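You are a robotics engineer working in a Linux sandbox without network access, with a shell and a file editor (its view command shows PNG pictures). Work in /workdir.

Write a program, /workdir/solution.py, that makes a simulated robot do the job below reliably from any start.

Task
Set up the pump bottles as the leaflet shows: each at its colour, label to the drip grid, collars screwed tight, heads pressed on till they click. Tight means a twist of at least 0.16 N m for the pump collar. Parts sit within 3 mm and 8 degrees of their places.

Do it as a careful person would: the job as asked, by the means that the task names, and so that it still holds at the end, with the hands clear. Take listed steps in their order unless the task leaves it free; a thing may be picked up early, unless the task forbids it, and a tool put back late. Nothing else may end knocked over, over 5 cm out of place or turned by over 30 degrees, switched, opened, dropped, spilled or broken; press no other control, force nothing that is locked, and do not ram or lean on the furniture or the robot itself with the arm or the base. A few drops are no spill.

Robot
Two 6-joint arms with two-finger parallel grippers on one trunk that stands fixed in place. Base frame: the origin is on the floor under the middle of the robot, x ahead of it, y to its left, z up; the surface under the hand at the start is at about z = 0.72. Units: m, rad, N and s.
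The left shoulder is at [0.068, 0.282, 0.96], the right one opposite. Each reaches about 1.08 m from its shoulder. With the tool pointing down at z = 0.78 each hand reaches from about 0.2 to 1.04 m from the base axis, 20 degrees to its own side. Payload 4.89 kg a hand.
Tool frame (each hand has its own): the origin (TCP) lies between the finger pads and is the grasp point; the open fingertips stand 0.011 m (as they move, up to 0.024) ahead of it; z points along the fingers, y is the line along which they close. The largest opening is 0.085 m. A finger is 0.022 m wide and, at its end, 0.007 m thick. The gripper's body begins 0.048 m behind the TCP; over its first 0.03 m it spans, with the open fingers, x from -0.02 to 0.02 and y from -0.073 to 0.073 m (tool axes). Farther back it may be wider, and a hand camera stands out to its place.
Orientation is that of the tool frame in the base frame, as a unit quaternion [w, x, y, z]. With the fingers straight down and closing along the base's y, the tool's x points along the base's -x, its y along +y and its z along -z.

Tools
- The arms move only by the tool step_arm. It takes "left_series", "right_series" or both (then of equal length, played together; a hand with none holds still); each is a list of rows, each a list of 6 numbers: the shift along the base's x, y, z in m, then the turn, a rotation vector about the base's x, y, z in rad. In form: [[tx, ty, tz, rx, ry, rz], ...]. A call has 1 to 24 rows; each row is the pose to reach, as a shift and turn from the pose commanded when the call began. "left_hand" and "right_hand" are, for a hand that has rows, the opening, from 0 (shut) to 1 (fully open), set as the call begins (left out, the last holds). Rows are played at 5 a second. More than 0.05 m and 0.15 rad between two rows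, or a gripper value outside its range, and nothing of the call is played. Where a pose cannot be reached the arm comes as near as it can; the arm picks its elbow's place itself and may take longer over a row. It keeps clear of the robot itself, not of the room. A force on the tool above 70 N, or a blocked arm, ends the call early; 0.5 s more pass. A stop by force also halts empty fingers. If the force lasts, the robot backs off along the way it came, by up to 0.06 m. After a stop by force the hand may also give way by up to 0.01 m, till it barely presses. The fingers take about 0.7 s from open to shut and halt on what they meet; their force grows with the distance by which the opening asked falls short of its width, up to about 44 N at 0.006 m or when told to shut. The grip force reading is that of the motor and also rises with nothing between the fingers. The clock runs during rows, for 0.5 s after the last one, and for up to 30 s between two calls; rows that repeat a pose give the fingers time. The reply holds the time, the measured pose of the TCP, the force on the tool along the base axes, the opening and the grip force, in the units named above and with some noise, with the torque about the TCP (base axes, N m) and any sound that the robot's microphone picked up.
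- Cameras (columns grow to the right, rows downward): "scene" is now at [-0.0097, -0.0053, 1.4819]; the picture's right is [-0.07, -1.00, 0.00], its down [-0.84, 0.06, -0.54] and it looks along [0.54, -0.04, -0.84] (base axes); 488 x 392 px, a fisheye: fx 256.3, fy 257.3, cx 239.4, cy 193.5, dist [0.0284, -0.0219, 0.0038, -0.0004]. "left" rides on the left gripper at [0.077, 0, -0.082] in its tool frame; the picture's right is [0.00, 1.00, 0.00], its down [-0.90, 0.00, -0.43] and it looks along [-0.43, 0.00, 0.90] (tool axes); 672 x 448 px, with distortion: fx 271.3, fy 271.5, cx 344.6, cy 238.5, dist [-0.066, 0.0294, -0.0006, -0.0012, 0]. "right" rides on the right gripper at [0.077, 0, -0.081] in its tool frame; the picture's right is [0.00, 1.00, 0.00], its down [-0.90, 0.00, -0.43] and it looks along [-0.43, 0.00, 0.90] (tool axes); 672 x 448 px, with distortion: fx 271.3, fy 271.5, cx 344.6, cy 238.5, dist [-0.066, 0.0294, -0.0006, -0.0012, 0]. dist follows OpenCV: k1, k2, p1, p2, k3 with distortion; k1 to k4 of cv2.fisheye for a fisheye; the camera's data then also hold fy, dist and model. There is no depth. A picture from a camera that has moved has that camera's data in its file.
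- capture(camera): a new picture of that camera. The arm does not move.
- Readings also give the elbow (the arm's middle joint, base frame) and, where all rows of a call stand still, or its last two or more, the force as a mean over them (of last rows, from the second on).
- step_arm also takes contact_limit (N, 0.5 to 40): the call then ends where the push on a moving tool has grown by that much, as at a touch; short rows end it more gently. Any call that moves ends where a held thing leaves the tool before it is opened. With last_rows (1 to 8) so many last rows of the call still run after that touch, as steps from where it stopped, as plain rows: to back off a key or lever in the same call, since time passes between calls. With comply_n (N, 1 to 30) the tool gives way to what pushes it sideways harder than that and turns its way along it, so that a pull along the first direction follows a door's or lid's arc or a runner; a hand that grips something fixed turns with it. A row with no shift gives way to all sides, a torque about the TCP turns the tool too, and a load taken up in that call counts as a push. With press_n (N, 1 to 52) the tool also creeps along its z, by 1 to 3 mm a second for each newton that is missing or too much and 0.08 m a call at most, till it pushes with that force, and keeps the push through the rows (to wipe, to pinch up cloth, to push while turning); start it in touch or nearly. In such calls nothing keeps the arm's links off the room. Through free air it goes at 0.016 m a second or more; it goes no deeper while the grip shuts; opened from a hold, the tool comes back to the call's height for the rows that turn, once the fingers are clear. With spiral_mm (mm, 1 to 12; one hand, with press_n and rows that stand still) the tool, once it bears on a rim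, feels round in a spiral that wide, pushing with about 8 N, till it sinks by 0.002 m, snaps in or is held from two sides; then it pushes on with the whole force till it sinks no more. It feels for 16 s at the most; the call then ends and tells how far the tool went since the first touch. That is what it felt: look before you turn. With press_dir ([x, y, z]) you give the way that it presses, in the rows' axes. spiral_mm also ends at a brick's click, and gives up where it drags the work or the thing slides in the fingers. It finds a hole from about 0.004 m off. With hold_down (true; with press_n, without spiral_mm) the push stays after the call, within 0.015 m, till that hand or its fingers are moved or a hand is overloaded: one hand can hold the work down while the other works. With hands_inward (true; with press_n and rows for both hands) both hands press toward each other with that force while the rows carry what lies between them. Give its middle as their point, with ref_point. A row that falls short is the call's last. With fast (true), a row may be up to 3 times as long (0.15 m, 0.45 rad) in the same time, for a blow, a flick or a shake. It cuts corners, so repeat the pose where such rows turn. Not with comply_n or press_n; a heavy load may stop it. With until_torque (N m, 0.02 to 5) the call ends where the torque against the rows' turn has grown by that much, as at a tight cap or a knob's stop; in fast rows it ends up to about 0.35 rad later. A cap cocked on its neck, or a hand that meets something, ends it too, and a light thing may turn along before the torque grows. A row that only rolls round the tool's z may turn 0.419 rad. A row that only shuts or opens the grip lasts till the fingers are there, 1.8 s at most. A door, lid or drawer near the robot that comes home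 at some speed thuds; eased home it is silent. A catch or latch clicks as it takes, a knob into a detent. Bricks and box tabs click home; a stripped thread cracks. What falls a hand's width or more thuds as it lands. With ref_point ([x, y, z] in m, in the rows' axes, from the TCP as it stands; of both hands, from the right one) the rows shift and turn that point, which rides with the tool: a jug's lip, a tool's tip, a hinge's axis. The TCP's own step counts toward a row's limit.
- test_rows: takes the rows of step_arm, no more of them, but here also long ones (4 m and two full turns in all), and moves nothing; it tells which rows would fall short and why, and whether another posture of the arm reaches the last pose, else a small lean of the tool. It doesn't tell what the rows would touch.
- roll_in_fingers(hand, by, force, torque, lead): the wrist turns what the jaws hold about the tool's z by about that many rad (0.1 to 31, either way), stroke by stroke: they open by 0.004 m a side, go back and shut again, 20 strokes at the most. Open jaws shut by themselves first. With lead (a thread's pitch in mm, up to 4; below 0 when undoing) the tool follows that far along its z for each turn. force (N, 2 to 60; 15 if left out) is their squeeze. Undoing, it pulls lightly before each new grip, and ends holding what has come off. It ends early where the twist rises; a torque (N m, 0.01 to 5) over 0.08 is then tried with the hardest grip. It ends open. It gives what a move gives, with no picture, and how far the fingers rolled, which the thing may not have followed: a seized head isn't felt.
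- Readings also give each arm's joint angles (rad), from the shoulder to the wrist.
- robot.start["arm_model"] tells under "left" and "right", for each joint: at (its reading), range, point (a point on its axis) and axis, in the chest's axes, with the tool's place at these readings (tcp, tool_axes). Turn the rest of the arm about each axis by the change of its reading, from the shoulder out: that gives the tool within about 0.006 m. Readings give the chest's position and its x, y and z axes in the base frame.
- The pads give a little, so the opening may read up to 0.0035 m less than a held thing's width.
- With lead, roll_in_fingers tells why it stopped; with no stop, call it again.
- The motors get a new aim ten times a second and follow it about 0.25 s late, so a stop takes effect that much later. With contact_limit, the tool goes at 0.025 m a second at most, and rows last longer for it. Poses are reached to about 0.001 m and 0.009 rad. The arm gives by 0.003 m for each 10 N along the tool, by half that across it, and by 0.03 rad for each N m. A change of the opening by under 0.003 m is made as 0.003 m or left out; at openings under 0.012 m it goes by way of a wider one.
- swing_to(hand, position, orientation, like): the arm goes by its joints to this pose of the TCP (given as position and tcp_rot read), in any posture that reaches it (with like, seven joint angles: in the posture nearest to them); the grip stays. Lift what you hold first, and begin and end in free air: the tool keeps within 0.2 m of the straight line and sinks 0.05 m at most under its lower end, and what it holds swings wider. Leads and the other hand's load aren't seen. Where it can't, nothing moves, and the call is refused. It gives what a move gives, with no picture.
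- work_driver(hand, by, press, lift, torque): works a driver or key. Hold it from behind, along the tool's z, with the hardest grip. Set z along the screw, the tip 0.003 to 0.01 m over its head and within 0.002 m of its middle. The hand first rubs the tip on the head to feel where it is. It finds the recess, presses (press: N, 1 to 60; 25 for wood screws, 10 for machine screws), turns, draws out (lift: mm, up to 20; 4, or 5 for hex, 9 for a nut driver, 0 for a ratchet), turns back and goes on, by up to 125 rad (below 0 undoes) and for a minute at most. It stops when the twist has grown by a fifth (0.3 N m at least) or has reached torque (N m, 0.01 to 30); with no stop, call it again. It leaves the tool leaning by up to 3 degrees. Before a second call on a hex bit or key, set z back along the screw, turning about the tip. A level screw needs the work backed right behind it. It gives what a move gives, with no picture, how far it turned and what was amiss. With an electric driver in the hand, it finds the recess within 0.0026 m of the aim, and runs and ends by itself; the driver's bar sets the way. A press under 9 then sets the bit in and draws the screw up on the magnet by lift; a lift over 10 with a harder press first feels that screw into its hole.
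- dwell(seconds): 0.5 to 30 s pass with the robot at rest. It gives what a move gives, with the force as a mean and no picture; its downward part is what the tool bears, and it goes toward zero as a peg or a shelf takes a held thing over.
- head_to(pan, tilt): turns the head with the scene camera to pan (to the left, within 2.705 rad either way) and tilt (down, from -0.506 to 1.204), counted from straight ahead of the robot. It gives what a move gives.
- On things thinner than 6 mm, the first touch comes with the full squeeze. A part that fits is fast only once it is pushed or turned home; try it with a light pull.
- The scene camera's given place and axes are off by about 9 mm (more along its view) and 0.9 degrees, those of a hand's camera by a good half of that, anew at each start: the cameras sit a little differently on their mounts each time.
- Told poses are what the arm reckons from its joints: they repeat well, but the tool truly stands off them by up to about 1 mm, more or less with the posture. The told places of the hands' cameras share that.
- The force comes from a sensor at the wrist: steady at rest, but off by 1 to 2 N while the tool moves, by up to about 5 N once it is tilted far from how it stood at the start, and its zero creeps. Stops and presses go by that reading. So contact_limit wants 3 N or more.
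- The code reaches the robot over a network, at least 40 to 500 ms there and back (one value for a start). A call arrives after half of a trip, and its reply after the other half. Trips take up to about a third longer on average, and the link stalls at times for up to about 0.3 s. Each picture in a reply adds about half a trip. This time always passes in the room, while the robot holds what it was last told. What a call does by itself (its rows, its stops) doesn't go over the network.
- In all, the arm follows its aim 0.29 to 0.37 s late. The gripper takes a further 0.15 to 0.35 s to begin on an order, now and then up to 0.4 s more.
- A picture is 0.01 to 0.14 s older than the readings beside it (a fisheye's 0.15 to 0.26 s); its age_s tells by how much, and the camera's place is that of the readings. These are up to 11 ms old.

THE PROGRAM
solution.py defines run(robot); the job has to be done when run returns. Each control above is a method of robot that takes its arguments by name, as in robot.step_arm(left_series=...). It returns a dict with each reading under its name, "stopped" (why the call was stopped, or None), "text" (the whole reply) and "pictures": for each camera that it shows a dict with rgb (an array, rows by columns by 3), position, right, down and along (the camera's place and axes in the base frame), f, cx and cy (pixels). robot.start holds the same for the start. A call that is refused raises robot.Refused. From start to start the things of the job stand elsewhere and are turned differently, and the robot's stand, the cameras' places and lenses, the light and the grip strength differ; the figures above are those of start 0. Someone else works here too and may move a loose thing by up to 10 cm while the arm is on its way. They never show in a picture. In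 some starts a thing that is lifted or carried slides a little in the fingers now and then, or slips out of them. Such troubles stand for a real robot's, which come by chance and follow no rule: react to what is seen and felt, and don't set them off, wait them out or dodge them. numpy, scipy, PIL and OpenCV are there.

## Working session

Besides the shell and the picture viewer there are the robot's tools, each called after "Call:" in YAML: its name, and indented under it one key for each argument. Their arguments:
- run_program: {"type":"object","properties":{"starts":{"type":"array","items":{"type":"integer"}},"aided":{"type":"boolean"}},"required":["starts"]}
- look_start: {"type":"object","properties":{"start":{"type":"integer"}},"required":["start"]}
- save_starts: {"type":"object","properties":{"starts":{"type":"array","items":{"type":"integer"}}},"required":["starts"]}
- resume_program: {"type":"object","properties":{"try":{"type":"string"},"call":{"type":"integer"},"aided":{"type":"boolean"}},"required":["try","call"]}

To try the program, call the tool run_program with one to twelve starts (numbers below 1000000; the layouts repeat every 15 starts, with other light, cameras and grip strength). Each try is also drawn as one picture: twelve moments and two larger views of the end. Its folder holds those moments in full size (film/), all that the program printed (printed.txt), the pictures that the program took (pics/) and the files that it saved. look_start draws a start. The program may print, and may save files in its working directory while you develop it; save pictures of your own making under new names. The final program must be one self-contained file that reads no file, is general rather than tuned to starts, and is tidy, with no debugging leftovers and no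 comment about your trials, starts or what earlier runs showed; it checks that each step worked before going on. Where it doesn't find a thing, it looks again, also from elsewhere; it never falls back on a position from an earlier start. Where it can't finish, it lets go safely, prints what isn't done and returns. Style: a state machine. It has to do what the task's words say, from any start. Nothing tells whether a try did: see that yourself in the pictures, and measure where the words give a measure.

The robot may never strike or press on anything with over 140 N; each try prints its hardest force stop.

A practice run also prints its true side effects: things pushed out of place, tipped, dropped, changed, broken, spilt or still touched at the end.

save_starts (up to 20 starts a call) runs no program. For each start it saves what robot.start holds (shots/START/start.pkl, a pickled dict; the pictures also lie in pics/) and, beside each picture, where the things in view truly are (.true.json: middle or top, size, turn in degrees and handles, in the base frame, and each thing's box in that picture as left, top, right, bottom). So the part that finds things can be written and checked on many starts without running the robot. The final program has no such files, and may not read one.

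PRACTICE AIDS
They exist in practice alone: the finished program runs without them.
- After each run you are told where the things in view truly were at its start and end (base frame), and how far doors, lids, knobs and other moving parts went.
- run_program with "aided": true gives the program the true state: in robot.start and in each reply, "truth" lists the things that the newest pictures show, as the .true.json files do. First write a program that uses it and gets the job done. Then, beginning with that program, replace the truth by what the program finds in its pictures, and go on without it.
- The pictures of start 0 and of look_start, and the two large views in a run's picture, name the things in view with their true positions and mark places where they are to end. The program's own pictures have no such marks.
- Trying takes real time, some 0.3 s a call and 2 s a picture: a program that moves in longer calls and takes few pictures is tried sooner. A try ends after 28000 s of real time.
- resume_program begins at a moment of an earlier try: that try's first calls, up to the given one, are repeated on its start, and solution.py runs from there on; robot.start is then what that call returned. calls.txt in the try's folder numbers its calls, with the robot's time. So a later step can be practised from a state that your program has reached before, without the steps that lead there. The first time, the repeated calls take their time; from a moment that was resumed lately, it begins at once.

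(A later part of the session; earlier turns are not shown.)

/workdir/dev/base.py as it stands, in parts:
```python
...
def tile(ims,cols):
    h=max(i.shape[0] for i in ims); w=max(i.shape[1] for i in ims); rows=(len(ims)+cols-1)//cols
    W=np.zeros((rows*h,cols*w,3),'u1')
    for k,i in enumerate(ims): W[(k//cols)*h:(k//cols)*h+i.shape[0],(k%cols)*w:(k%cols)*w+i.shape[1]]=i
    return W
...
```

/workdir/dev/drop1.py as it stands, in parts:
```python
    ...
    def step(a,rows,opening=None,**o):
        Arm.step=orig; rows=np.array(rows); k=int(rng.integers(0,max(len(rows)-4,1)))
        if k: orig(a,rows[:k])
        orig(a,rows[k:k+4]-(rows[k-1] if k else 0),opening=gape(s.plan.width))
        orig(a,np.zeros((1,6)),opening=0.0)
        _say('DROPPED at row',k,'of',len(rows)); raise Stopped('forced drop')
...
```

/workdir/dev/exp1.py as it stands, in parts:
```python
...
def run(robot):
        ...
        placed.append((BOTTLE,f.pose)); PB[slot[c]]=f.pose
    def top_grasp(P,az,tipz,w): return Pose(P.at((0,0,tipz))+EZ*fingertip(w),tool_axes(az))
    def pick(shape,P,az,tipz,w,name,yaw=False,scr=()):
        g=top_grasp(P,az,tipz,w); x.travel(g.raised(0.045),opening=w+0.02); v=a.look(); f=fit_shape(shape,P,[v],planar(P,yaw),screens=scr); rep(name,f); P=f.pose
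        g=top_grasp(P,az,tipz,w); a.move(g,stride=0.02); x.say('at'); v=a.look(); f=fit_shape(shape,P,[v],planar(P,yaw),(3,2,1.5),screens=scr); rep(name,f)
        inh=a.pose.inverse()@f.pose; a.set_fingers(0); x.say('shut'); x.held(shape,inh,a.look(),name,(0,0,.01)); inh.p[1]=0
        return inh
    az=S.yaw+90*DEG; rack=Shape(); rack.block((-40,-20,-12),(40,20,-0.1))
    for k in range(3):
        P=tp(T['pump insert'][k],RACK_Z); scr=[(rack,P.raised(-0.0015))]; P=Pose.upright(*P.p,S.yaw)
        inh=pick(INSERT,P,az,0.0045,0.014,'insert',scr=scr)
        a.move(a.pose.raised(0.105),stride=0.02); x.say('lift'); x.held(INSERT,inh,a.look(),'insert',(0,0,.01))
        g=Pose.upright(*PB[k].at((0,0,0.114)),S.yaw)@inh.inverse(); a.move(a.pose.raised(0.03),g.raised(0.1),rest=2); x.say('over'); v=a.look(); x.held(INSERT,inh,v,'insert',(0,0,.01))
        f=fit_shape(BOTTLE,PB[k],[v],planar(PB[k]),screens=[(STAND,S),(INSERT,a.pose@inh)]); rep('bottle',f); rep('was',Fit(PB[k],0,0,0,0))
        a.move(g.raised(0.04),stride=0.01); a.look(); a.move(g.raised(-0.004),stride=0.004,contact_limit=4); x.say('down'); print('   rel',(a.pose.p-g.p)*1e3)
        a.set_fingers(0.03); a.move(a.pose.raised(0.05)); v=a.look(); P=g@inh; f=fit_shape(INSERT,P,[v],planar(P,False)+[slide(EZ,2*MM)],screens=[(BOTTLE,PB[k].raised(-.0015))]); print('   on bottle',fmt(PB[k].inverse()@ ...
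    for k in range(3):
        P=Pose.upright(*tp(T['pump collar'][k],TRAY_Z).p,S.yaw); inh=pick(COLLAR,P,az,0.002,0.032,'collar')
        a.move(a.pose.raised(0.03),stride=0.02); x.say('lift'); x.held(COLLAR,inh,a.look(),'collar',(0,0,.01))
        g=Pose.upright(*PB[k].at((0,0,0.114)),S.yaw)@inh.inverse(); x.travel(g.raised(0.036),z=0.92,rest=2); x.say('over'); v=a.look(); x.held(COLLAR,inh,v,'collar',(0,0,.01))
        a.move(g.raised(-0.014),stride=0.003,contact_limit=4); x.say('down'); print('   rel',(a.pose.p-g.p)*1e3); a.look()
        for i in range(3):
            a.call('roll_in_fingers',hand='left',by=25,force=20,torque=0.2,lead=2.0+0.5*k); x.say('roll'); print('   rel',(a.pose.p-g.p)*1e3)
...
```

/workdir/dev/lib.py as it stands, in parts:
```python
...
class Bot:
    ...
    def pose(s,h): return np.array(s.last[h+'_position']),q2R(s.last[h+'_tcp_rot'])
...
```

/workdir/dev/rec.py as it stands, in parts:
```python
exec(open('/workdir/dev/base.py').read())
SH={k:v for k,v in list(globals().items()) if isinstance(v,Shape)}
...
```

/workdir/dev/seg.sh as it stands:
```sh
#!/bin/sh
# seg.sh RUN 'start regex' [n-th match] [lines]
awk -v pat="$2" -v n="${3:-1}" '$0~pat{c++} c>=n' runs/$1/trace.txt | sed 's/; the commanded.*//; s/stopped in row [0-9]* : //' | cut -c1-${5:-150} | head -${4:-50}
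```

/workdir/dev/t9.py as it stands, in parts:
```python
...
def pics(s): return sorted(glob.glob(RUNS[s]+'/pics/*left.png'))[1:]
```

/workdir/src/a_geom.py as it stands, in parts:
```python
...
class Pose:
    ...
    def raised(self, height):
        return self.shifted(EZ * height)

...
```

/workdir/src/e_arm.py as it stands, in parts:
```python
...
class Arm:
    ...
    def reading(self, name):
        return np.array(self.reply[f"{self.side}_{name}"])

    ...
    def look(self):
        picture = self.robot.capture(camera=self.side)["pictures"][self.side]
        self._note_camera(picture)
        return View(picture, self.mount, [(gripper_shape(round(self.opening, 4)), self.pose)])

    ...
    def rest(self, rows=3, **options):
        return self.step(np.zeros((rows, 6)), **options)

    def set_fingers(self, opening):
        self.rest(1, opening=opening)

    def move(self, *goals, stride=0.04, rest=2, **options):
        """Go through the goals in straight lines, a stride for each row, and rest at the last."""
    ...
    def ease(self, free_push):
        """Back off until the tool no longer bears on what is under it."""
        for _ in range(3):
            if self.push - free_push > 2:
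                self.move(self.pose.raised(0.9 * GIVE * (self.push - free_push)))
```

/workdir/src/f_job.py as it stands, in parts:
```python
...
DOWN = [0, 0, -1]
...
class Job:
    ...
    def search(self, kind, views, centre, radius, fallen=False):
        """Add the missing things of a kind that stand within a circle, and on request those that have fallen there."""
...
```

View /tmp/m.png

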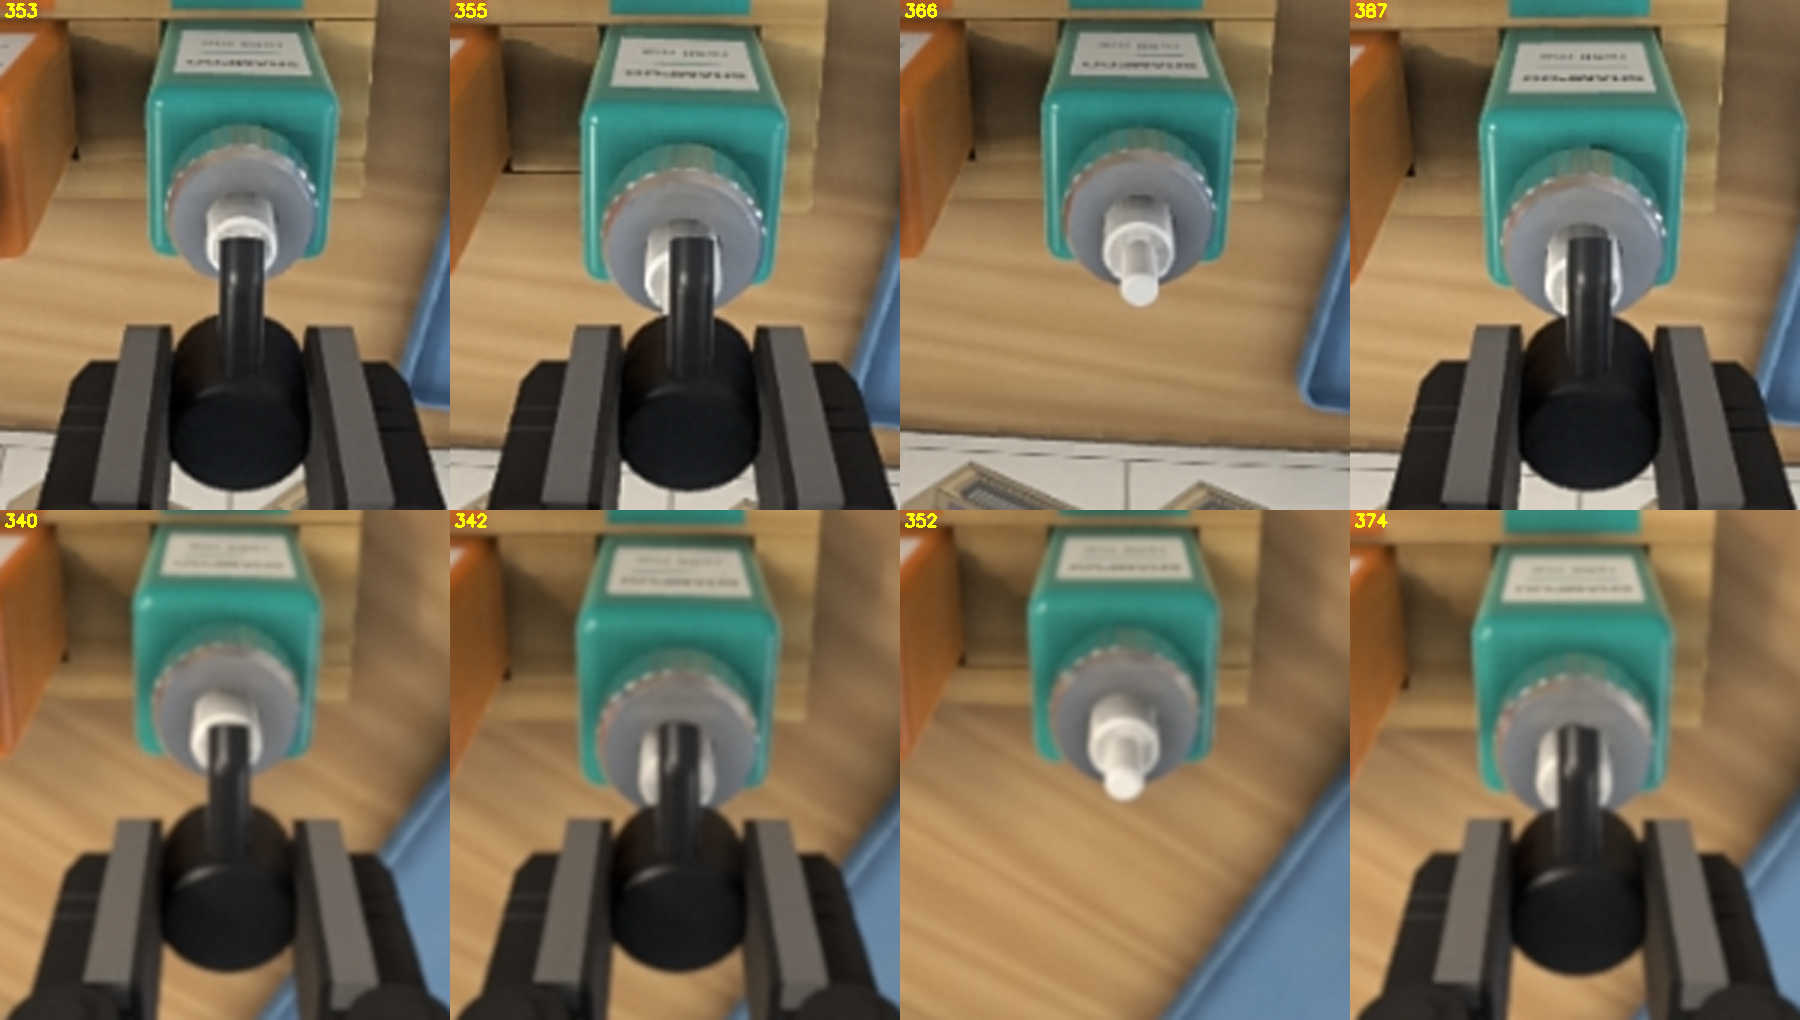

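```bash
cd /workdir; sed -n 355,366p runs/024_start22/calls.txt | cut -c1-200; for r in 019_start10 019_start11 019_start12 019_start4 019_start8 024_start23 024_start20; do echo $r $(grep "exam HEAD" runs/$r/trace.txt | head -6 | sed 's/.*exam HEAD d//; s/ n .* s / /' | tr -s ' '); done; ls dev; grep -c "press=[345]" runs/01*/trace.txt | head -30
```

```text
355 831.3 s capture
356 833.9 s step_arm
357 836.0 s step_arm
358 838.2 s step_arm
359 840.5 s step_arm
360 842.1 s step_arm
361 843.8 s step_arm
362 845.4 s step_arm
363 847.0 s step_arm
364 848.6 s step_arm
365 851.3 s step_arm
366 851.6 s capture
019_start10 [ 0. -0. 1.4] [ 0.1 -0. 0.6] 0.94 [0.1 0. 0.3] [-0. 0.1 -0. ] 0.88 [0. 0. 0.1] [-0. 0. -0.2] 0.95 [-0.1 -0.2 5.3] [ 0.2 -0.1 1. ] 0.84 [-0.1 -0.2 -0.7] [ 0.2 -0.1 0.6] 0.87 [-0. 0. 1.1] [-0.1 -0. -0.1] 0.92
019_start11 [0.1 0. 4. ] [-0. 0.1 -0.4] 1.00 [ 0.2 0.1 -0.1] [-0.2 0.2 -0.7] 0.94 [0.2 0.1 5.7] [-0.1 0.1 -0.1] 0.98 [ 0.1 0.1 -0.8] [-0.1 0.1 -0.3] 0.98 [ 0.1 -0. 4.5] [0. 0.1 0. ] 0.98 [ 0. -0. -0.2] [-0. -0. 0.3] 0.98
019_start12 [-0.2 -0.2 3.4] [ 0.1 -0.2 0.3] 0.96 [-0.1 -0.1 0.3] [-0. -0. 0.1] 0.98 [0.1 0. 5.7] [-0.1 0.1 -0.3] 0.98 [0.1 0.1 0.1] [-0.2 0.1 -0.6] 0.99 [-0.2 -0.2 4.3] [ 0.1 -0.2 0.6] 0.98 [-0.2 -0.2 -0.5] [ 0.1 -0.2 0.2] 0.93
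019_start4 [0. 0.2 0.3] [-0.1 0.1 -0.1] 0.95 [0.1 0.2 3.5] [-0.2 0.1 -0. ] 0.92 [ 0.1 0.2 -1.1] [-0.1 0.1 0.1] 0.93 [0.1 0.1 4.8] [-0.2 0.1 -0.3] 0.94 [ 0.1 0.1 -0.3] [-0.1 0. -0.3] 0.94 [0. 0.1 0.3] [-0.1 0.1 -0.2] 0.93
019_start8 [0.1 0.3 5.2] [-0.3 0.1 -0.2] 0.93 [0.1 0.3 0.2] [-0.3 0. -0.3] 0.94 [0. 0.1 4.3] [-0.1 0. -0.1] 0.96 [ 0. 0.2 -0.6] [-0.3 0. -0.4] 0.96 [0.1 0.1 5. ] [-0. 0. -0.1] 0.98 [ 0. -0. -0.3] [ 0. -0. 0.5] 0.92
024_start23 [-0. -0. 4.9] [ -0. 0. -42.9] 0.31 [-0. -0.2 4.1] [ 0.2 -0. 0. ] 0.88 [-0. -0.1 -0.1] [ 0.2 -0.1 0.7] 0.82 [ 0.1 -0. 6.1] [0.1 0.1 0.5] 0.94 [-0. -0. -0.1] [ 0. -0. 0.4] 0.94
024_start20 [0.2 0.2 4.4] [-0.1 0.2 0.3] 0.98 [0.2 0.2 0. ] [-0.2 0.2 -0. ] 0.98 [-0.2 -0.1 2.5] [ 0.1 -0.2 0.4] 0.97 [-0.1 -0.1 -0.2] [ 0. -0.1 0.5] 0.98 [ 0.1 -0. 3.8] [-0. 0.1 -0.3] 0.98 [ 0.1 0. -0.9] [-0.1 0.1 -0.7] 0.96
b10.sh
base.py
crops.py
d1.py
d10.py
d11.py
d12.py
d13.py
d2.py
d3.py
d4.py
d5.py
d6.py
d7.py
d8.py
d9.py
dims.py
drop0.py
drop1.py
e30.py
e31.py
e32.py
edit.py
exp1.py
exp2.py
exp3.py
exp4.py
kin.py
leaf005.png
leaf007.png
leaf010.png
leaf012.png
leaf014.png
lib.py
m1.png
m13.pkl
m2.png
m3.png
mkdrop.sh
mont.py
mounts.pkl
o.png
o2.png
over.sh
rec.py
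scenes.png
seats.py
seg.sh
summ.py
t1.py
t10.py
t11.py
t12.py
t13.py
t14.py
t15.py
t16.py
t17.py
t18.py
t19.py
t2.py
t20.py
t21.py
t22.py
t23.py
t3.py
t4.py
t5.py
t6.py
t7.py
t8.py
t9.py
trace.py
true15.pkl
true17.pkl
true19.pkl
true24.pkl
util.py
runs/014_start0/trace.txt:0
runs/015_start0/trace.txt:0
runs/016_start0/trace.txt:0
runs/016_start13/trace.txt:0
runs/016_start3/trace.txt:0
runs/017_start0/trace.txt:3
runs/017_start13/trace.txt:1
runs/018_start1/trace.txt:2
runs/018_start2/trace.txt:4
runs/018_start4/trace.txt:1
runs/018_start5/trace.txt:3
runs/018_start6/trace.txt:4
runs/018_start7/trace.txt:4
runs/019_start1/trace.txt:2
runs/019_start10/trace.txt:2
runs/019_start11/trace.txt:4
runs/019_start12/trace.txt:3
runs/019_start14/trace.txt:2
runs/019_start3/trace.txt:1
runs/019_start4/trace.txt:2
runs/019_start6/trace.txt:0
runs/019_start8/trace.txt:3
runs/019_start9/trace.txt:2
```

```bash
cd /workdir; cat > dev/mkexp.sh <<'E'
#!/bin/sh
# mkexp.sh file : shared code + an experiment's run()
cd /workdir; cat src/a_geom.py src/b_shapes.py src/c_view.py src/d_search.py src/e_arm.py src/f_job.py $1 > solution.py; python3 -m py_compile solution.py
E
chmod +x dev/mkexp.sh; cat > dev/e40.py <<'E'

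class _R:
    def __init__(s,r):
        s.r=r; s.start=dict(r.start); s.start['pictures']=r.capture(camera='left')['pictures']
    def __getattr__(s,n): return getattr(s.r,n)
def run(robot):
    arm=Arm(_R(robot),'left')
    def say(t): print(t,(arm.pose.p*1e3).round(1),arm.reading('ft_force'),arm.reading('ft_torque'),round(arm.opening*1e3,1),[l for l in arm.reply['text'].split('\n') if 'heard' in l or 'stop' in l])
    say('start')
    for f in (20,25,30,35,40,46,52):
        arm.rest(6,press_n=f,press_dir=DOWN); say('press %d'%f); arm.look()
        if arm.heard_click: break
    arm.ease(0); say('eased'); arm.look()
    arm.set_fingers(0.030); say('open'); arm.look()
E
dev/mkexp.sh dev/e40.py
```

```text
(no output)
```

Call:
resume_program:
  try: "024_start22"
  call: 362

```text
start 22: the program ran to its end; ended at 873 s after 21 calls; force stops 0; side effects: none; picture: runs/025_start22/film.png
truly, at the start (base frame, m): bamboo bottle stand middle [0.769, 0.066, 0.74], turned -127.0 degrees; teal bottle middle [1.027, 0.215, 0.781], turned -136.0 degrees; pump insert middle [0.64, -0.168, 0.786], turned -131.0 degrees; orange bottle middle [0.974, 0.164, 0.781], turned -136.0 degrees; pump insert middle [0.598, -0.217, 0.786], turned -131.0 degrees; purple bottle middle [1.079, 0.265, 0.781], turned -136.0 degrees; pump insert middle [0.555, -0.266, 0.786], turned -131.0 degrees; drip grid middle [0.943, 0.301, 0.731], turned -136.0 degrees; pump collar middle [0.575, -0.106, 0.732], turned -131.0 degrees; pump head middle [0.515, -0.054, 0.733], turned -131.0 degrees; pump collar middle [0.53, -0.157, 0.732], turned -131.0 degrees; pump head middle [0.47, -0.105, 0.733], turned -131.0 degrees; pump collar middle [0.485, -0.209, 0.732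], turned -131.0 degrees; pump head middle [0.425, -0.156, 0.733], turned -131.0 degrees; pump parts tray middle [0.534, -0.161, 0.766], turned -131.0 degrees
truly, at the end (base frame, m): bamboo bottle stand middle [0.769, 0.066, 0.74], turned -127.0 degrees; teal bottle middle [0.839, 0.107, 0.789], turned -127.0 degrees; pump insert middle [0.84, 0.107, 0.819], turned -138.0 degrees; orange bottle middle [0.795, 0.047, 0.789], turned -129.0 degrees; pump insert middle [0.795, 0.047, 0.819], turned -125.0 degrees; purple bottle middle [0.749, -0.013, 0.789], turned -129.0 degrees; pump insert middle [0.75, -0.013, 0.819], turned -126.0 degrees; drip grid middle [0.735, 0.093, 0.739], turned -127.0 degrees; pump collar middle [0.839, 0.107, 0.842], turned -147.0 degrees; pump head middle [0.832, 0.112, 0.881], turned -127.0 degrees; pump collar middle [0.795, 0.047, 0.842], turned -131.0 degrees; pump head middle [0.47, -0.105, 0.733], turned -131.0 degrees; pump collar middle [0.749, -0.013, 0.842], turned -133.0 degrees; pump head middle [0.425, -0.156, 0.733], turned -131.0 degrees; empty bottle tray middle [0.985, 0.258, 0.728], turned -136.0 degrees; pump bottle leaflet middle [0.986, -0.138, 0.853], turned -130.0 degrees
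start [840.1 107.4 899.6] [ 0.6 -0.4  0.6] [0.05 0.05 0.03] 20.8 []
press 20 [840.2 107.2 899.2] [-0.6  0.6 18.9] [0.1  0.1  0.02] 20.8 []
press 25 [840.5 107.  898.2] [-3.   0.7 24.4] [0.12 0.1  0.03] 20.8 []
press 30 [840.2 107.3 897.5] [-1.7  0.8 29.5] [0.14 0.1  0.03] 20.8 []
press 35 [840.8 106.8 891.4] [-2.5 -1.  29.6] [0.11 0.06 0.02] 20.8 []
press 40 [841.3 106.8 878.3] [ 0.4 -0.4 29.8] [0.02 0.1  0.03] 20.5 []
press 46 [841.5 106.6 874.9] [-2.5  0.1 45.6] [0.09 0.32 0.05] 20.5 []
press 52 [841.6 106.7 874.8] [-3.8  0.7 51.3] [0.08 0.37 0.05] 20.5 []
eased [840.3 106.9 875.1] [ 2.7 -1.1  2. ] [ 0.09 -0.17  0.04] 20.5 []
open [839.7 107.8 874.9] [ 0.7 -0.5 -0.2] [0.06 0.08 0.03] 30.5 []
```

```bash
cd /workdir; python3 - <<'E'
s=open('dev/e40.py').read()
s=s[:s.index("    for f in (20")]+"""    for o in (0.018,0.0215,0.025,0.030):
        arm.set_fingers(o); say('open %.3f'%o); arm.look()
    arm.rest(8); say('rest'); arm.look()
"""
open('dev/e41.py','w').write(s)
E
dev/mkexp.sh dev/e41.py
```

```text
(no output)
```

Call:
resume_program:
  try: "024_start22"
  call: 362

```text
start 22: the program ran to its end; ended at 859 s after 11 calls; force stops 0; side effects: none; picture: runs/026_start22/film.png
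truly, at the start (base frame, m): bamboo bottle stand middle [0.769, 0.066, 0.74], turned -127.0 degrees; teal bottle middle [1.027, 0.215, 0.781], turned -136.0 degrees; pump insert middle [0.64, -0.168, 0.786], turned -131.0 degrees; orange bottle middle [0.974, 0.164, 0.781], turned -136.0 degrees; pump insert middle [0.598, -0.217, 0.786], turned -131.0 degrees; purple bottle middle [1.079, 0.265, 0.781], turned -136.0 degrees; pump insert middle [0.555, -0.266, 0.786], turned -131.0 degrees; drip grid middle [0.943, 0.301, 0.731], turned -136.0 degrees; pump collar middle [0.575, -0.106, 0.732], turned -131.0 degrees; pump head middle [0.515, -0.054, 0.733], turned -131.0 degrees; pump collar middle [0.53, -0.157, 0.732], turned -131.0 degrees; pump head middle [0.47, -0.105, 0.733], turned -131.0 degrees; pump collar middle [0.485, -0.209, 0.732], turned -131.0 degrees; pump head middle [0.425, -0.156, 0.733], turned -131.0 degrees; pump parts tray middle [0.534, -0.161, 0.766], turned -131.0 degrees
truly, at the end (base frame, m): bamboo bottle stand middle [0.769, 0.066, 0.74], turned -127.0 degrees; teal bottle middle [0.84, 0.107, 0.789], turned -128.0 degrees; pump insert middle [0.84, 0.107, 0.819], turned -138.0 degrees; orange bottle middle [0.795, 0.047, 0.789], turned -129.0 degrees; pump insert middle [0.795, 0.047, 0.819], turned -125.0 degrees; purple bottle middle [0.749, -0.013, 0.789], turned -129.0 degrees; pump insert middle [0.749, -0.013, 0.819], turned -126.0 degrees; drip grid middle [0.734, 0.092, 0.739], turned -127.0 degrees; pump collar middle [0.84, 0.107, 0.842], turned -148.0 degrees; pump head middle [0.764, 0.09, 0.759], turned 161.0 degrees; pump collar middle [0.795, 0.047, 0.842], turned -131.0 degrees; pump head middle [0.47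, -0.105, 0.733], turned -131.0 degrees; pump collar middle [0.749, -0.013, 0.842], turned -133.0 degrees; pump head middle [0.425, -0.156, 0.733], turned -131.0 degrees; empty bottle tray middle [0.985, 0.258, 0.728], turned -136.0 degrees; pump bottle leaflet middle [0.986, -0.138, 0.853], turned -130.0 degrees
start [840.1 107.4 899.6] [ 0.6 -0.4  0.6] [0.05 0.05 0.03] 20.8 []
open 0.018 [840.1 107.4 900. ] [ 0.4 -0.3  0.1] [0.04 0.05 0.02] 20.8 []
open 0.021 [840.  107.4 899.9] [ 0.2 -0.5 -0.3] [0.05 0.03 0.01] 21.3 []
open 0.025 [840.  107.4 900. ] [ 0.4 -0.3 -0.3] [0.01 0.06 0.01] 25.3 []
open 0.030 [840.  107.4 899.9] [ 0.4 -0.3 -0.3] [0.03 0.06 0.01] 30.0 []
rest [840.  107.4 900. ] [ 0.2 -0.7 -0.3] [0.08 0.04 0.02] 30.0 []
```

```bash
cd /workdir; cat > dev/pics.py <<'E'
exec(open('/workdir/dev/base.py').read())
# pics.py x0 y0 x1 y1 scale cols run [first last]
x0,y0,x1,y1=map(int,sys.argv[1:5]); sc=float(sys.argv[5]); cols=int(sys.argv[6]); ims=[]
P=sorted(glob.glob(f'/workdir/runs/{sys.argv[7]}*/pics/*.png'),key=lambda p:int(os.path.basename(p).split('_')[0]))
if len(sys.argv)>8: P=P[int(sys.argv[8]):int(sys.argv[9])]
for p in P:
    im=cv2.resize(cv2.imread(p)[y0:y1,x0:x1],None,fx=sc,fy=sc,interpolation=cv2.INTER_CUBIC)
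    cv2.putText(im,os.path.basename(p)[:-4],(4,16),0,.55,(0,255,255),2); ims.append(im)
cv2.imwrite('/tmp/m.png',tile(ims,cols))
E
python3 dev/pics.py 280 200 410 350 2.5 6 026_
```

```text
(no output)
```

View /tmp/m.png

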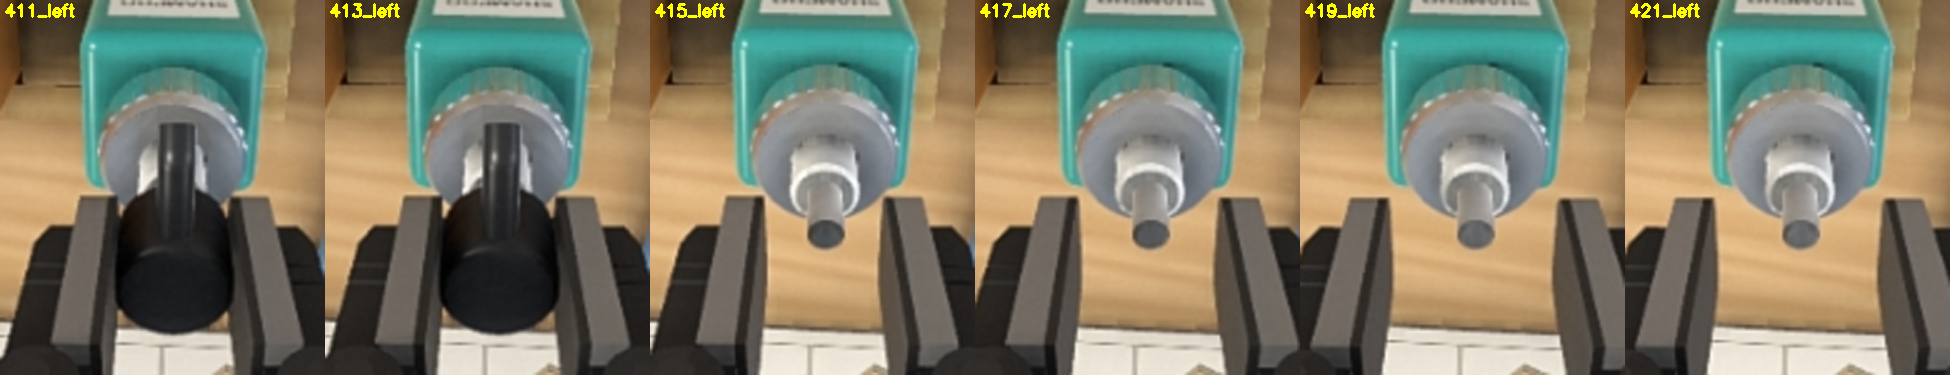

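```bash
cd /workdir; python3 - <<'E'
s=open('dev/e40.py').read()
s=s[:s.index("    for f in (20")]+"""    for k in range(3):
        arm.rest(24,press_n=20,press_dir=DOWN); say('press 20')
    for k in range(3):
        arm.step(np.outer([1,1,0,-1,-1,0]*2,(0,0,0,0,0,0.08)),press_n=20,press_dir=DOWN); say('wiggle 20')
    arm.ease(0); say('eased')
    arm.set_fingers(0.03); say('open'); arm.look()
"""
open('dev/e42.py','w').write(s)
E
dev/mkexp.sh dev/e42.py
python3 - <<'E'
import glob,re
for d in sorted(glob.glob('/workdir/runs/019_*')+glob.glob('/workdir/runs/024_*')):
    L=open(d+'/trace.txt').read().split('\n'); out=[]
    for i,l in enumerate(L):
        if l.startswith('PRESS'):
            o=[]
            for m in L[i+1:i+12]:
                if re.match('[A-Z]',m): break
                z=re.search(r'\[ *([-\d.]+) +([-\d.]+) +([-\d.]+) *\] j.* F \[(.*?)\]',m)
                if z and ('conta' in m or 'press' in m): o.append(z[3]+('*' if 'snap' in m else ''))
            out.append(' '.join(o))
    print(d[-11:],' | '.join(out))
E
```

```text
/019_start1 913.1 913. 908.3* | 913.3 912.9 908.6*
019_start10 910.7 909.2 | 915.1 914.3 913.1 908.3*
019_start11 913.3 912.8 908.4* | 915.6 914.9 912.9 908.* | 914.3 913.7 909.1*
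019_start12 912.4 909.5* | 914.8 914.1 912.3 907.8* | 912.9 912.7 908.2*
019_start14 914.2 914. 908.6* | 913.4 912.6 908.5*
/019_start3 912. 908.3* | 913.5 912.8 907.8*
/019_start4 913.7 913.2 908.6* | 914.5 914.1 908.8*
/019_start6 
/019_start8 914.5 914.3 908.7* | 913.9 913.4 908.7* | 914.2 913.8 908.6*
/019_start9 913.3 913.1 908.* | 913.7 913.3 908.2*
024_start20 913.9 913.3 908.9* | 912.9 910.* | 913.3 913.1 908.3*
024_start21 915. 913.8 908.5* | 913.3 912.9 908.3* | 913.7 913.2 908.3*
024_start22 913.4 913. 908.3*
024_start23 913.1 912.6 907.9* | 914.4 913.6 911.8 907.3*
024_start26 912.2 908.4* | 912.5 909.2* | 913.4 912.8 908.4*
```

Call:
resume_program:
  try: "024_start22"
  call: 362

```text
start 22: the program ran to its end; ended at 879 s after 11 calls; force stops 0; side effects: none; picture: runs/027_start22/film.png
truly, at the start (base frame, m): bamboo bottle stand middle [0.769, 0.066, 0.74], turned -127.0 degrees; teal bottle middle [1.027, 0.215, 0.781], turned -136.0 degrees; pump insert middle [0.64, -0.168, 0.786], turned -131.0 degrees; orange bottle middle [0.974, 0.164, 0.781], turned -136.0 degrees; pump insert middle [0.598, -0.217, 0.786], turned -131.0 degrees; purple bottle middle [1.079, 0.265, 0.781], turned -136.0 degrees; pump insert middle [0.555, -0.266, 0.786], turned -131.0 degrees; drip grid middle [0.943, 0.301, 0.731], turned -136.0 degrees; pump collar middle [0.575, -0.106, 0.732], turned -131.0 degrees; pump head middle [0.515, -0.054, 0.733], turned -131.0 degrees; pump collar middle [0.53, -0.157, 0.732], turned -131.0 degrees; pump head middle [0.47, -0.105, 0.733], turned -131.0 degrees; pump collar middle [0.485, -0.209, 0.732], turned -131.0 degrees; pump head middle [0.425, -0.156, 0.733], turned -131.0 degrees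; pump parts tray middle [0.534, -0.161, 0.766], turned -131.0 degrees
truly, at the end (base frame, m): bamboo bottle stand middle [0.769, 0.066, 0.74], turned -127.0 degrees; teal bottle middle [0.84, 0.106, 0.789], turned -127.0 degrees; pump insert middle [0.84, 0.106, 0.819], turned -137.0 degrees; orange bottle middle [0.795, 0.047, 0.789], turned -129.0 degrees; pump insert middle [0.795, 0.047, 0.819], turned -125.0 degrees; purple bottle middle [0.749, -0.013, 0.789], turned -129.0 degrees; pump insert middle [0.75, -0.013, 0.819], turned -126.0 degrees; drip grid middle [0.735, 0.092, 0.739], turned -127.0 degrees; pump collar middle [0.84, 0.106, 0.842], turned -147.0 degrees; pump head middle [0.832, 0.112, 0.877], turned -127.0 degrees; pump collar middle [0.795, 0.047, 0.842], turned -131.0 degrees; pump head middle [0.47, -0.105, 0.733], turned -131.0 degrees; pump collar middle [0.749, -0.013, 0.842], turned -133.0 degrees; pump head middle [0.425, -0.156, 0.733], turned -131.0 degrees; empty bottle tray middle [0.985, 0.258, 0.728], turned -136.0 degrees; pump bottle leaflet middle [0.986, -0.138, 0.853], turned -130.0 degrees
start [840.1 107.4 899.6] [ 0.6 -0.4  0.6] [0.05 0.05 0.03] 20.8 []
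press 20 [840.6 107.1 899.1] [-2.4  0.3 18.8] [0.12 0.07 0.03] 20.8 []
press 20 [840.2 107.3 898.4] [ 0.7 -1.1 20.4] [0.03 0.09 0.03] 20.8 []
press 20 [840.2 107.3 898.3] [ 0.9 -1.2 18.9] [0.04 0.07 0.04] 20.8 []
wiggle 20 [840.1 107.3 895.4] [ 1.2 -1.6 16.5] [0.09 0.07 0.02] 20.8 []
wiggle 20 [840.3 107.2 893.5] [-0.7 -0.5 21.1] [ 0.08  0.06 -0.08] 20.8 ['heard: snap']
wiggle 20 [840.2 107.1 893.5] [-0.3  0.9 20.6] [ 0.01  0.13 -0.07] 20.8 []
eased [839.9 106.8 893.5] [ 1.1 -0.1  2. ] [-0.01  0.07  0.01] 20.8 []
open [839.6 107.4 892.5] [ 0.6 -0.7 -0.4] [0.08 0.08 0.01] 30.0 []
```

```bash
cd /workdir; python3 - <<'E'
s=open('dev/e40.py').read()
s=s[:s.index("    for f in (20")]+"""    arm.rest(4,press_n=10,press_dir=DOWN); say('press 10')
    for f in (15,15,18,18,21,21):
        arm.step(np.outer([1,1,0,-1,-1,0]*2,(0,0,0,0,0,0.08)),press_n=f,press_dir=DOWN,ref_point=[0.0,0.0,-0.02]); say('wiggle %d'%f)
        if arm.heard_click: break
    arm.ease(0); say('eased')
    arm.set_fingers(0.03); say('open'); arm.move(arm.pose.raised(0.04)); arm.look()
"""
open('dev/e42.py','w').write(s)
E
dev/mkexp.sh dev/e42.py
```

```text
(no output)
```

Call:
resume_program:
  try: "024_start22"
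  call: 357

```text
start 22: the program ran to its end; ended at 859 s after 11 calls; force stops 0; side effects: none; picture: runs/028_start22/film.png
truly, at the start (base frame, m): bamboo bottle stand middle [0.769, 0.066, 0.74], turned -127.0 degrees; teal bottle middle [1.027, 0.215, 0.781], turned -136.0 degrees; pump insert middle [0.64, -0.168, 0.786], turned -131.0 degrees; orange bottle middle [0.974, 0.164, 0.781], turned -136.0 degrees; pump insert middle [0.598, -0.217, 0.786], turned -131.0 degrees; purple bottle middle [1.079, 0.265, 0.781], turned -136.0 degrees; pump insert middle [0.555, -0.266, 0.786], turned -131.0 degrees; drip grid middle [0.943, 0.301, 0.731], turned -136.0 degrees; pump collar middle [0.575, -0.106, 0.732], turned -131.0 degrees; pump head middle [0.515, -0.054, 0.733], turned -131.0 degrees; pump collar middle [0.53, -0.157, 0.732], turned -131.0 degrees; pump head middle [0.47, -0.105, 0.733], turned -131.0 degrees; pump collar middle [0.485, -0.209, 0.732], turned -131.0 degrees; pump head middle [0.425, -0.156, 0.733], turned -131.0 degrees; pump parts tray middle [0.534, -0.161, 0.766], turned -131.0 degrees
truly, at the end (base frame, m): bamboo bottle stand middle [0.769, 0.066, 0.74], turned -127.0 degrees; teal bottle middle [0.84, 0.106, 0.789], turned -127.0 degrees; pump insert middle [0.84, 0.106, 0.819], turned -137.0 degrees; orange bottle middle [0.795, 0.047, 0.789], turned -129.0 degrees; pump insert middle [0.795, 0.047, 0.819], turned -125.0 degrees; purple bottle middle [0.749, -0.013, 0.789], turned -129.0 degrees; pump insert middle [0.749, -0.013, 0.819], turned -126.0 degrees; drip grid middle [0.735, 0.092, 0.739], turned -127.0 degrees; pump collar middle [0.84, 0.106, 0.842], turned -147.0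 degrees; pump head middle [0.832, 0.112, 0.877], turned -127.0 degrees; pump collar middle [0.795, 0.047, 0.842], turned -131.0 degrees; pump head middle [0.47, -0.105, 0.733], turned -131.0 degrees; pump collar middle [0.749, -0.013, 0.842], turned -133.0 degrees; pump head middle [0.425, -0.156, 0.733], turned -131.0 degrees; empty bottle tray middle [0.985, 0.258, 0.728], turned -136.0 degrees; pump bottle leaflet middle [0.986, -0.138, 0.853], turned -130.0 degrees
start [840.  107.8 900.7] [ 0.3 -0.3  0. ] [0.04 0.05 0.02] 20.8 ["stopped in row 6 (left hand): the force on the tool changed by as much as was asked; the commanded pose now lies on the row's line, as far along as the tool got"]
press 10 [839.9 107.3 899.7] [0.5 0.3 9.7] [0.05 0.09 0.01] 20.8 []
wiggle 15 [840.8 107.3 898.1] [-1.8  0.1 14.3] [ 0.07  0.09 -0.03] 20.8 []
wiggle 15 [840.5 107.1 897.5] [-1.5  0.3 14.8] [ 0.08  0.06 -0.05] 20.8 []
wiggle 18 [840.6 107.1 895.4] [-1.6 -0.1 15.3] [ 0.09  0.07 -0.05] 20.8 []
wiggle 18 [840.2 107.2 893.5] [-0.5  0.2 18.6] [ 0.08  0.09 -0.08] 20.8 ['heard: snap']
eased [839.9 107.2 893.7] [ 0.7 -0.4 -0.2] [0.07 0.04 0.01] 20.8 []
open [839.8 107.2 893.7] [ 0.6 -0.7 -0.7] [0.1  0.09 0.01] 30.0 []
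```

Call:
resume_program:
  try: "024_start23"
  call: 344

```text
start 23: the program ran to its end; ended at 826 s after 10 calls; force stops 0; side effects: none; picture: runs/029_start23/film.png
truly, at the start (base frame, m): bamboo bottle stand middle [0.669, 0.125, 0.74], turned -101.0 degrees; teal bottle middle [0.995, 0.269, 0.781], turned -129.0 degrees; pump insert middle [0.6, -0.139, 0.786], turned -137.0 degrees; orange bottle middle [0.949, 0.212, 0.781], turned -129.0 degrees; pump insert middle [0.552, -0.183, 0.786], turned -137.0 degrees; purple bottle middle [1.04, 0.325, 0.781], turned -129.0 degrees; pump insert middle [0.504, -0.227, 0.786], turned -137.0 degrees; drip grid middle [0.901, 0.344, 0.731], turned -129.0 degrees; pump collar middle [0.541, -0.07, 0.732], turned -137.0 degrees; pump head middle [0.486, -0.012, 0.733], turned -137.0 degrees; pump collar middle [0.514, -0.129, 0.732], turned -79.0 degrees; pump head middle [0.437, -0.058, 0.733], turned -137.0 degrees; pump collar middle [0.441, -0.163, 0.732], turned -137.0 degrees; pump head middle [0.387, -0.105, 0.733], turned -137.0 degrees; pump parts tray middle [0.494, -0.12, 0.766], turned -137.0 degrees; pump bottle leaflet middle [0.954, -0.082, 0.853], turned -131.0 degrees
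truly, at the end (base frame, m): bamboo bottle stand middle [0.669, 0.125, 0.74], turned -102.0 degrees; teal bottle middle [0.715, 0.191, 0.789], turned -101.0 degrees; pump insert middle [0.716, 0.191, 0.819], turned -118.0 degrees; orange bottle middle [0.7, 0.118, 0.789], turned -103.0 degrees; pump insert middle [0.7, 0.118, 0.819], turned -106.0 degrees; purple bottle middle [0.685, 0.045, 0.789], turned -103.0 degrees; pump insert middle [0.685, 0.045, 0.819], turned -105.0 degrees; drip grid middle [0.626, 0.133, 0.739], turned -102.0 degrees; pump collar middle [0.715, 0.191, 0.842], turned -125.0 degrees; pump head middle [0.706, 0.193, 0.878], turned -102.0 degrees; pump collar middle [0.685, 0.045, 0.842], turned -53.0 degrees; pump head middle [0.437, -0.058, 0.733], turned -137.0 degrees; pump collar middle [0.7, 0.118, 0.842], turned -112.0 degrees; pump head middle [0.387, -0.105, 0.733], turned -137.0 degrees; empty bottle tray middle [0.948, 0.306, 0.728], turned -129.0 degrees; pump bottle leaflet middle [0.954, -0.082, 0.853], turned -131.0 degrees
start [715.4 191.4 900.5] [-0.2  0.3  0.2] [-0.04 -0.04  0.04] 20.8 ["stopped in row 5 (left hand): the force on the tool changed by as much as was asked; the commanded pose now lies on the row's line, as far along as the tool got"]
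press 10 [716.1 191.1 899.8] [-1.6  0.4 10.1] [ 0.01 -0.01  0.03] 20.8 []
wiggle 15 [716.7 190.8 897.9] [-2.3  0.9 13.5] [-0.05 -0.02 -0.01] 20.8 []
wiggle 15 [716.4 190.6 897.1] [-2.4  0.6 13.8] [-0.01  0.04 -0.05] 20.8 []
wiggle 18 [716.2 190.4 894.4] [-2.9  0.7 16.1] [ 0.03 -0.05 -0.02] 20.8 ['heard: snap']
eased [715.9 190.5 895.6] [-0.4  0.3  0.4] [-0.03 -0.09  0.02] 20.8 []
open [715.8 190.5 894.5] [-0.6  0.  -0.1] [ 0.   -0.09  0.02] 30.0 []
```

```bash
cd /workdir; ls runs/024_start23 runs/029_start23; dev/seg.sh 024_start23 'TIGHTEN 1 collar tight on the teal' 1 48 130
```

```text
runs/024_start23:
calls.txt
film
film.png
pics
printed.txt
solution.py
trace.txt
tumbled.pkl

runs/029_start23:
calls.txt
film
film.png
pics
printed.txt
solution.py
TIGHTEN 1 collar tight on the teal bottle
  #165 t383 r1 o=42  [715.1 191.3 900.1] j-0.06 F [-0.3, 0.1, 0.0] Tz 0.02 o42.0 
  #166 t386 r9  conta=5 [715.2 191.4 869.8] j-0.06 F [-0.1, 0.2, 0.0] Tz 0.04 o42.0 
  #167 t388 r9   [715.6 191.3 870.5] j2.60 F [0.1, -0.3, 0.3] Tz 0.01 o42.0 
  #168 t390 r3   [714.4 191.3 869.2] j2.60 F [0.0, -0.3, 0.4] Tz 0.03 o42.0 
  #169 t392 r1 o=30  [714.4 191.3 869.2] j2.60 F [-0.1, -0.3, 0.2] Tz 0.02 o31.6 
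  #170 t397 r15  until=0.08 [714.9 191.3 866.9] j-2.60 F [-1.0, -0.1, 2.7] Tz 0.04 o31.6 
  #171 t399 r3   [714.9 191.3 866.9] j-2.60 F [-0.2, -0.1, 0.3] Tz 0.02 o31.6 
  #172 t400 r1 o=42  [714.9 191.3 866.9] j-2.60 F [-0.2, -0.1, 0.0] Tz 0.02 o42.0 
  #173 t404 r15   [714.9 191.3 867. ] j2.60 F [-0.5, 0.3, -0.4] Tz 0.01 o42.0 
  #174 t406 r3   [714.9 191.3 867. ] j2.60 F [-0.5, 0.3, -0.4] Tz 0.01 o42.0 
  #175 t408 r1 o=30  [714.9 191.3 867. ] j2.60 F [-0.6, 0.2, -0.5] Tz 0.01 o31.2 
  #176 t413 r15  until=0.08 [714.8 191.2 864.4] j-2.61 F [0.0, 0.4, 3.1] Tz 0.04 o31.2 
  #177 t415 r3   [714.7 191.2 864.5] j-2.60 F [0.0, 0.0, 0.7] Tz 0.01 o31.2 
  #178 t416 r1 o=42  [715.  191.1 865.6] j-2.60 F [-0.2, 0.3, 0.1] Tz 0.01 o42.0 
  #179 t420 r16   [715.  190.9 863.9] j2.60 F [-0.6, 0.0, 0.1] Tz 0.01 o42.0 
  #180 t422 r3   [715.  190.9 863.9] j2.60 F [-0.6, 0.0, -0.1] Tz 0.02 o42.0 
  #181 t423 r1 o=30  [715.  190.9 863.9] j2.60 F [-0.6, 0.1, 0.0] Tz 0.02 o31.6 
  #182 t429 r15  until=0.08 [715.2 191.2 861.5] j-2.60 F [-0.4, 1.5, 2.9] Tz 0.02 o31.6 
  #183 t430 r3   [715.1 191.3 862.3] j-2.60 F [-0.1, 0.2, 0.1] Tz 0.02 o31.6 
  #184 t431 r1 o=42  [715.1 191.3 862.4] j-2.60 F [-0.3, -0.6, 0.1] Tz 0.00 o42.0 
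  #185 t435 r15   [715.1 191.  861.4] j2.60 F [-0.1, -0.3, -0.6] Tz 0.02 o42.0 
  #186 t437 r3   [715.1 191.  861.4] j2.60 F [-0.1, -0.3, -0.5] Tz 0.02 o42.0 
  #187 t438 r1 o=30  [716.1 191.  861.6] j2.60 F [-0.4, -0.2, -0.1] Tz -0.01 o31.6 
  #188 t441 r6  until=0.08 [715.3 190.5 861. ] j1.29 F [-2.1, -0.1, 3.1] Tz 0.03 o31.6 
  #189 t447 r24  until=0.08 [715.4 190.9 860.8] j0.39 F [-0.8, -0.2, 2.5] Tz 0.03 o31.6 
  #190 t454 r24  until=0.08 [715.4 191.4 860.3] j-0.52 F [-1.0, 0.3, 2.5] Tz 0.04 o31.6 
  #191 t456 r24  until=0.08 [715.1 191.2 860.3] j-0.74 F [-0.6, 0.2, 0.0] Tz -0.01 o31.6 the torque grew by the amount asked
  #192 t457 r1 o=0  [715.1 191.3 860.3] j-0.74 F [-0.5, 0.2, -0.6] Tz 0.00 o31.6 
  #193 t459 r3   [715.3 191.4 860.1] j-0.74 F [-1.7, 1.0, 5.8] Tz -0.02 o31.6 
  #194 t460 r3   [715.3 191.7 860.1] j-0.75 F [-2.3, 1.5, 6.0] Tz 0.09 o31.6 
  #195 t462 r3   [715.1 192.  860. ] j-0.77 F [-2.5, 1.7, 6.3] Tz 0.14 o31.6 
  #196 t464 r3   [715.1 191.8 860. ] j-0.78 F [-2.2, 2.3, 5.9] Tz 0.20 o31.6 
  #197 t465 r3   [715.  192.1 859.9] j-0.79 F [-2.1, 1.4, 6.0] Tz 0.22 o31.6 
  #198 t467 r3   [714.9 191.9 860. ] j-0.80 F [-2.5, 2.5, 6.0] Tz 0.26 o31.6 
  #199 t468 r3   [714.9 191.8 860. ] j-0.81 F [-2.4, 2.7, 6.1] Tz 0.32 o31.6 
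  #200 t470 r3   [714.8 192.  860. ] j-0.81 F [-1.0, 0.8, 1.9] Tz 0.23 o31.6 
  #201 t471 r3   [715.  191.5 860.3] j-0.81 F [-0.3, 2.0, -0.5] Tz 0.22 o31.6 
  #202 t473 r1 o=42  [715.  191.4 860.4] j-0.82 F [-0.3, 0.0, -0.3] Tz 0.02 o41.6 
VERIFY 2 collar tight on the teal bottle
  #203 t474 r3   [715.3 191.4 900.7] j-0.82 F [0.0, -0.2, -0.1] Tz 0.00 o41.6 
  #204 t477 r11 o=85  [715.8 191.2 925.4] j-0.06 F [-0.2, -0.1, -0.2] Tz 0.00 o85.2 
  #205 look
    fit STAND+7 d [0.3 0.4 0.3] [0. 0. 0.] n 1292 s 0.64
    find STAND+7 1.6s [669.2 124.5 719.5] y-101.4 l0.0 n1292 s0.62
    fit BOTTLE+1 d [-0.3  0.1  0. ] [ 0.   0.  -1.3] n 150 s 0.91
    exam COLLAR_TOP d [-0.   0.   0.6] [-0.1  0.  -0. ] n 56 s 0.71
CHOOSE 1 collar tight on the teal bottle
```

```bash
cd /workdir; for s in 20 21 22 23 26; do echo $s; grep -A1 "^APPROACH . collar" runs/024_start$s/trace.txt | grep plan | cut -c1-90; done; cat shots/0/*.true.json 2>/dev/null | head -60; ls shots | head
```

```text
20
    plan 0.2s [535.1 -65.8 723.9] y-0.0 l0.0 heading -30 tilt -0 stretch 0.567 roll 0.07 c
    plan 0.2s [ 489.1 -115.9  724. ] y0.0 l0.0 heading -45 tilt -0 stretch 0.574 roll -0.0
    plan 0.2s [ 443.  -165.9  723.9] y-0.0 l0.0 heading -45 tilt -0 stretch 0.588 roll 0.0
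21
    plan 0.2s [535.7 -67.2 723.9] y-0.0 l0.0 heading -30 tilt -0 stretch 0.568 roll 0.08 c
    plan 0.2s [ 489.8 -116.8  724. ] y-0.0 l0.0 heading -45 tilt -0 stretch 0.575 roll -0.
    plan 0.2s [ 443.8 -167.4  723.9] y-0.0 l0.0 heading -45 tilt -0 stretch 0.590 roll 0.0
22
    plan 0.2s [ 574.1 -105.7  724.3] y0.0 l0.0 heading -30 tilt -0 stretch 0.624 roll 0.09
    plan 0.2s [ 529.5 -157.   724. ] y-0.0 l0.0 heading -45 tilt -0 stretch 0.632 roll -0.
    plan 0.2s [ 484.9 -208.2  723.9] y-0.0 l0.0 heading -45 tilt -0 stretch 0.647 roll 0.0
23
    plan 0.2s [540.6 -70.1 723.9] y-0.0 l0.0 heading -30 tilt -0 stretch 0.574 roll 0.08 c
    plan 0.2s [ 440.9 -162.6  723.9] y-0.0 l0.0 heading -45 tilt -0 stretch 0.584 roll 0.0
    plan 0.2s [ 514.5 -128.7  723.8] y-0.0 l0.0 heading -45 tilt -0 stretch 0.601 roll -0.
26
    plan 0.2s [601.2 -66.2 724. ] y0.0 l0.0 heading -30 tilt -0 stretch 0.616 roll 0.02 co
    plan 0.2s [ 557.  -117.9  724. ] y-0.0 l0.0 heading -30 tilt -0 stretch 0.621 roll 0.1
    plan 0.2s [ 512.9 -169.9  724. ] y-0.0 l0.0 heading -45 tilt -0 stretch 0.632 roll -0.
0
1
10
11
12
13
14
2
3
4
```

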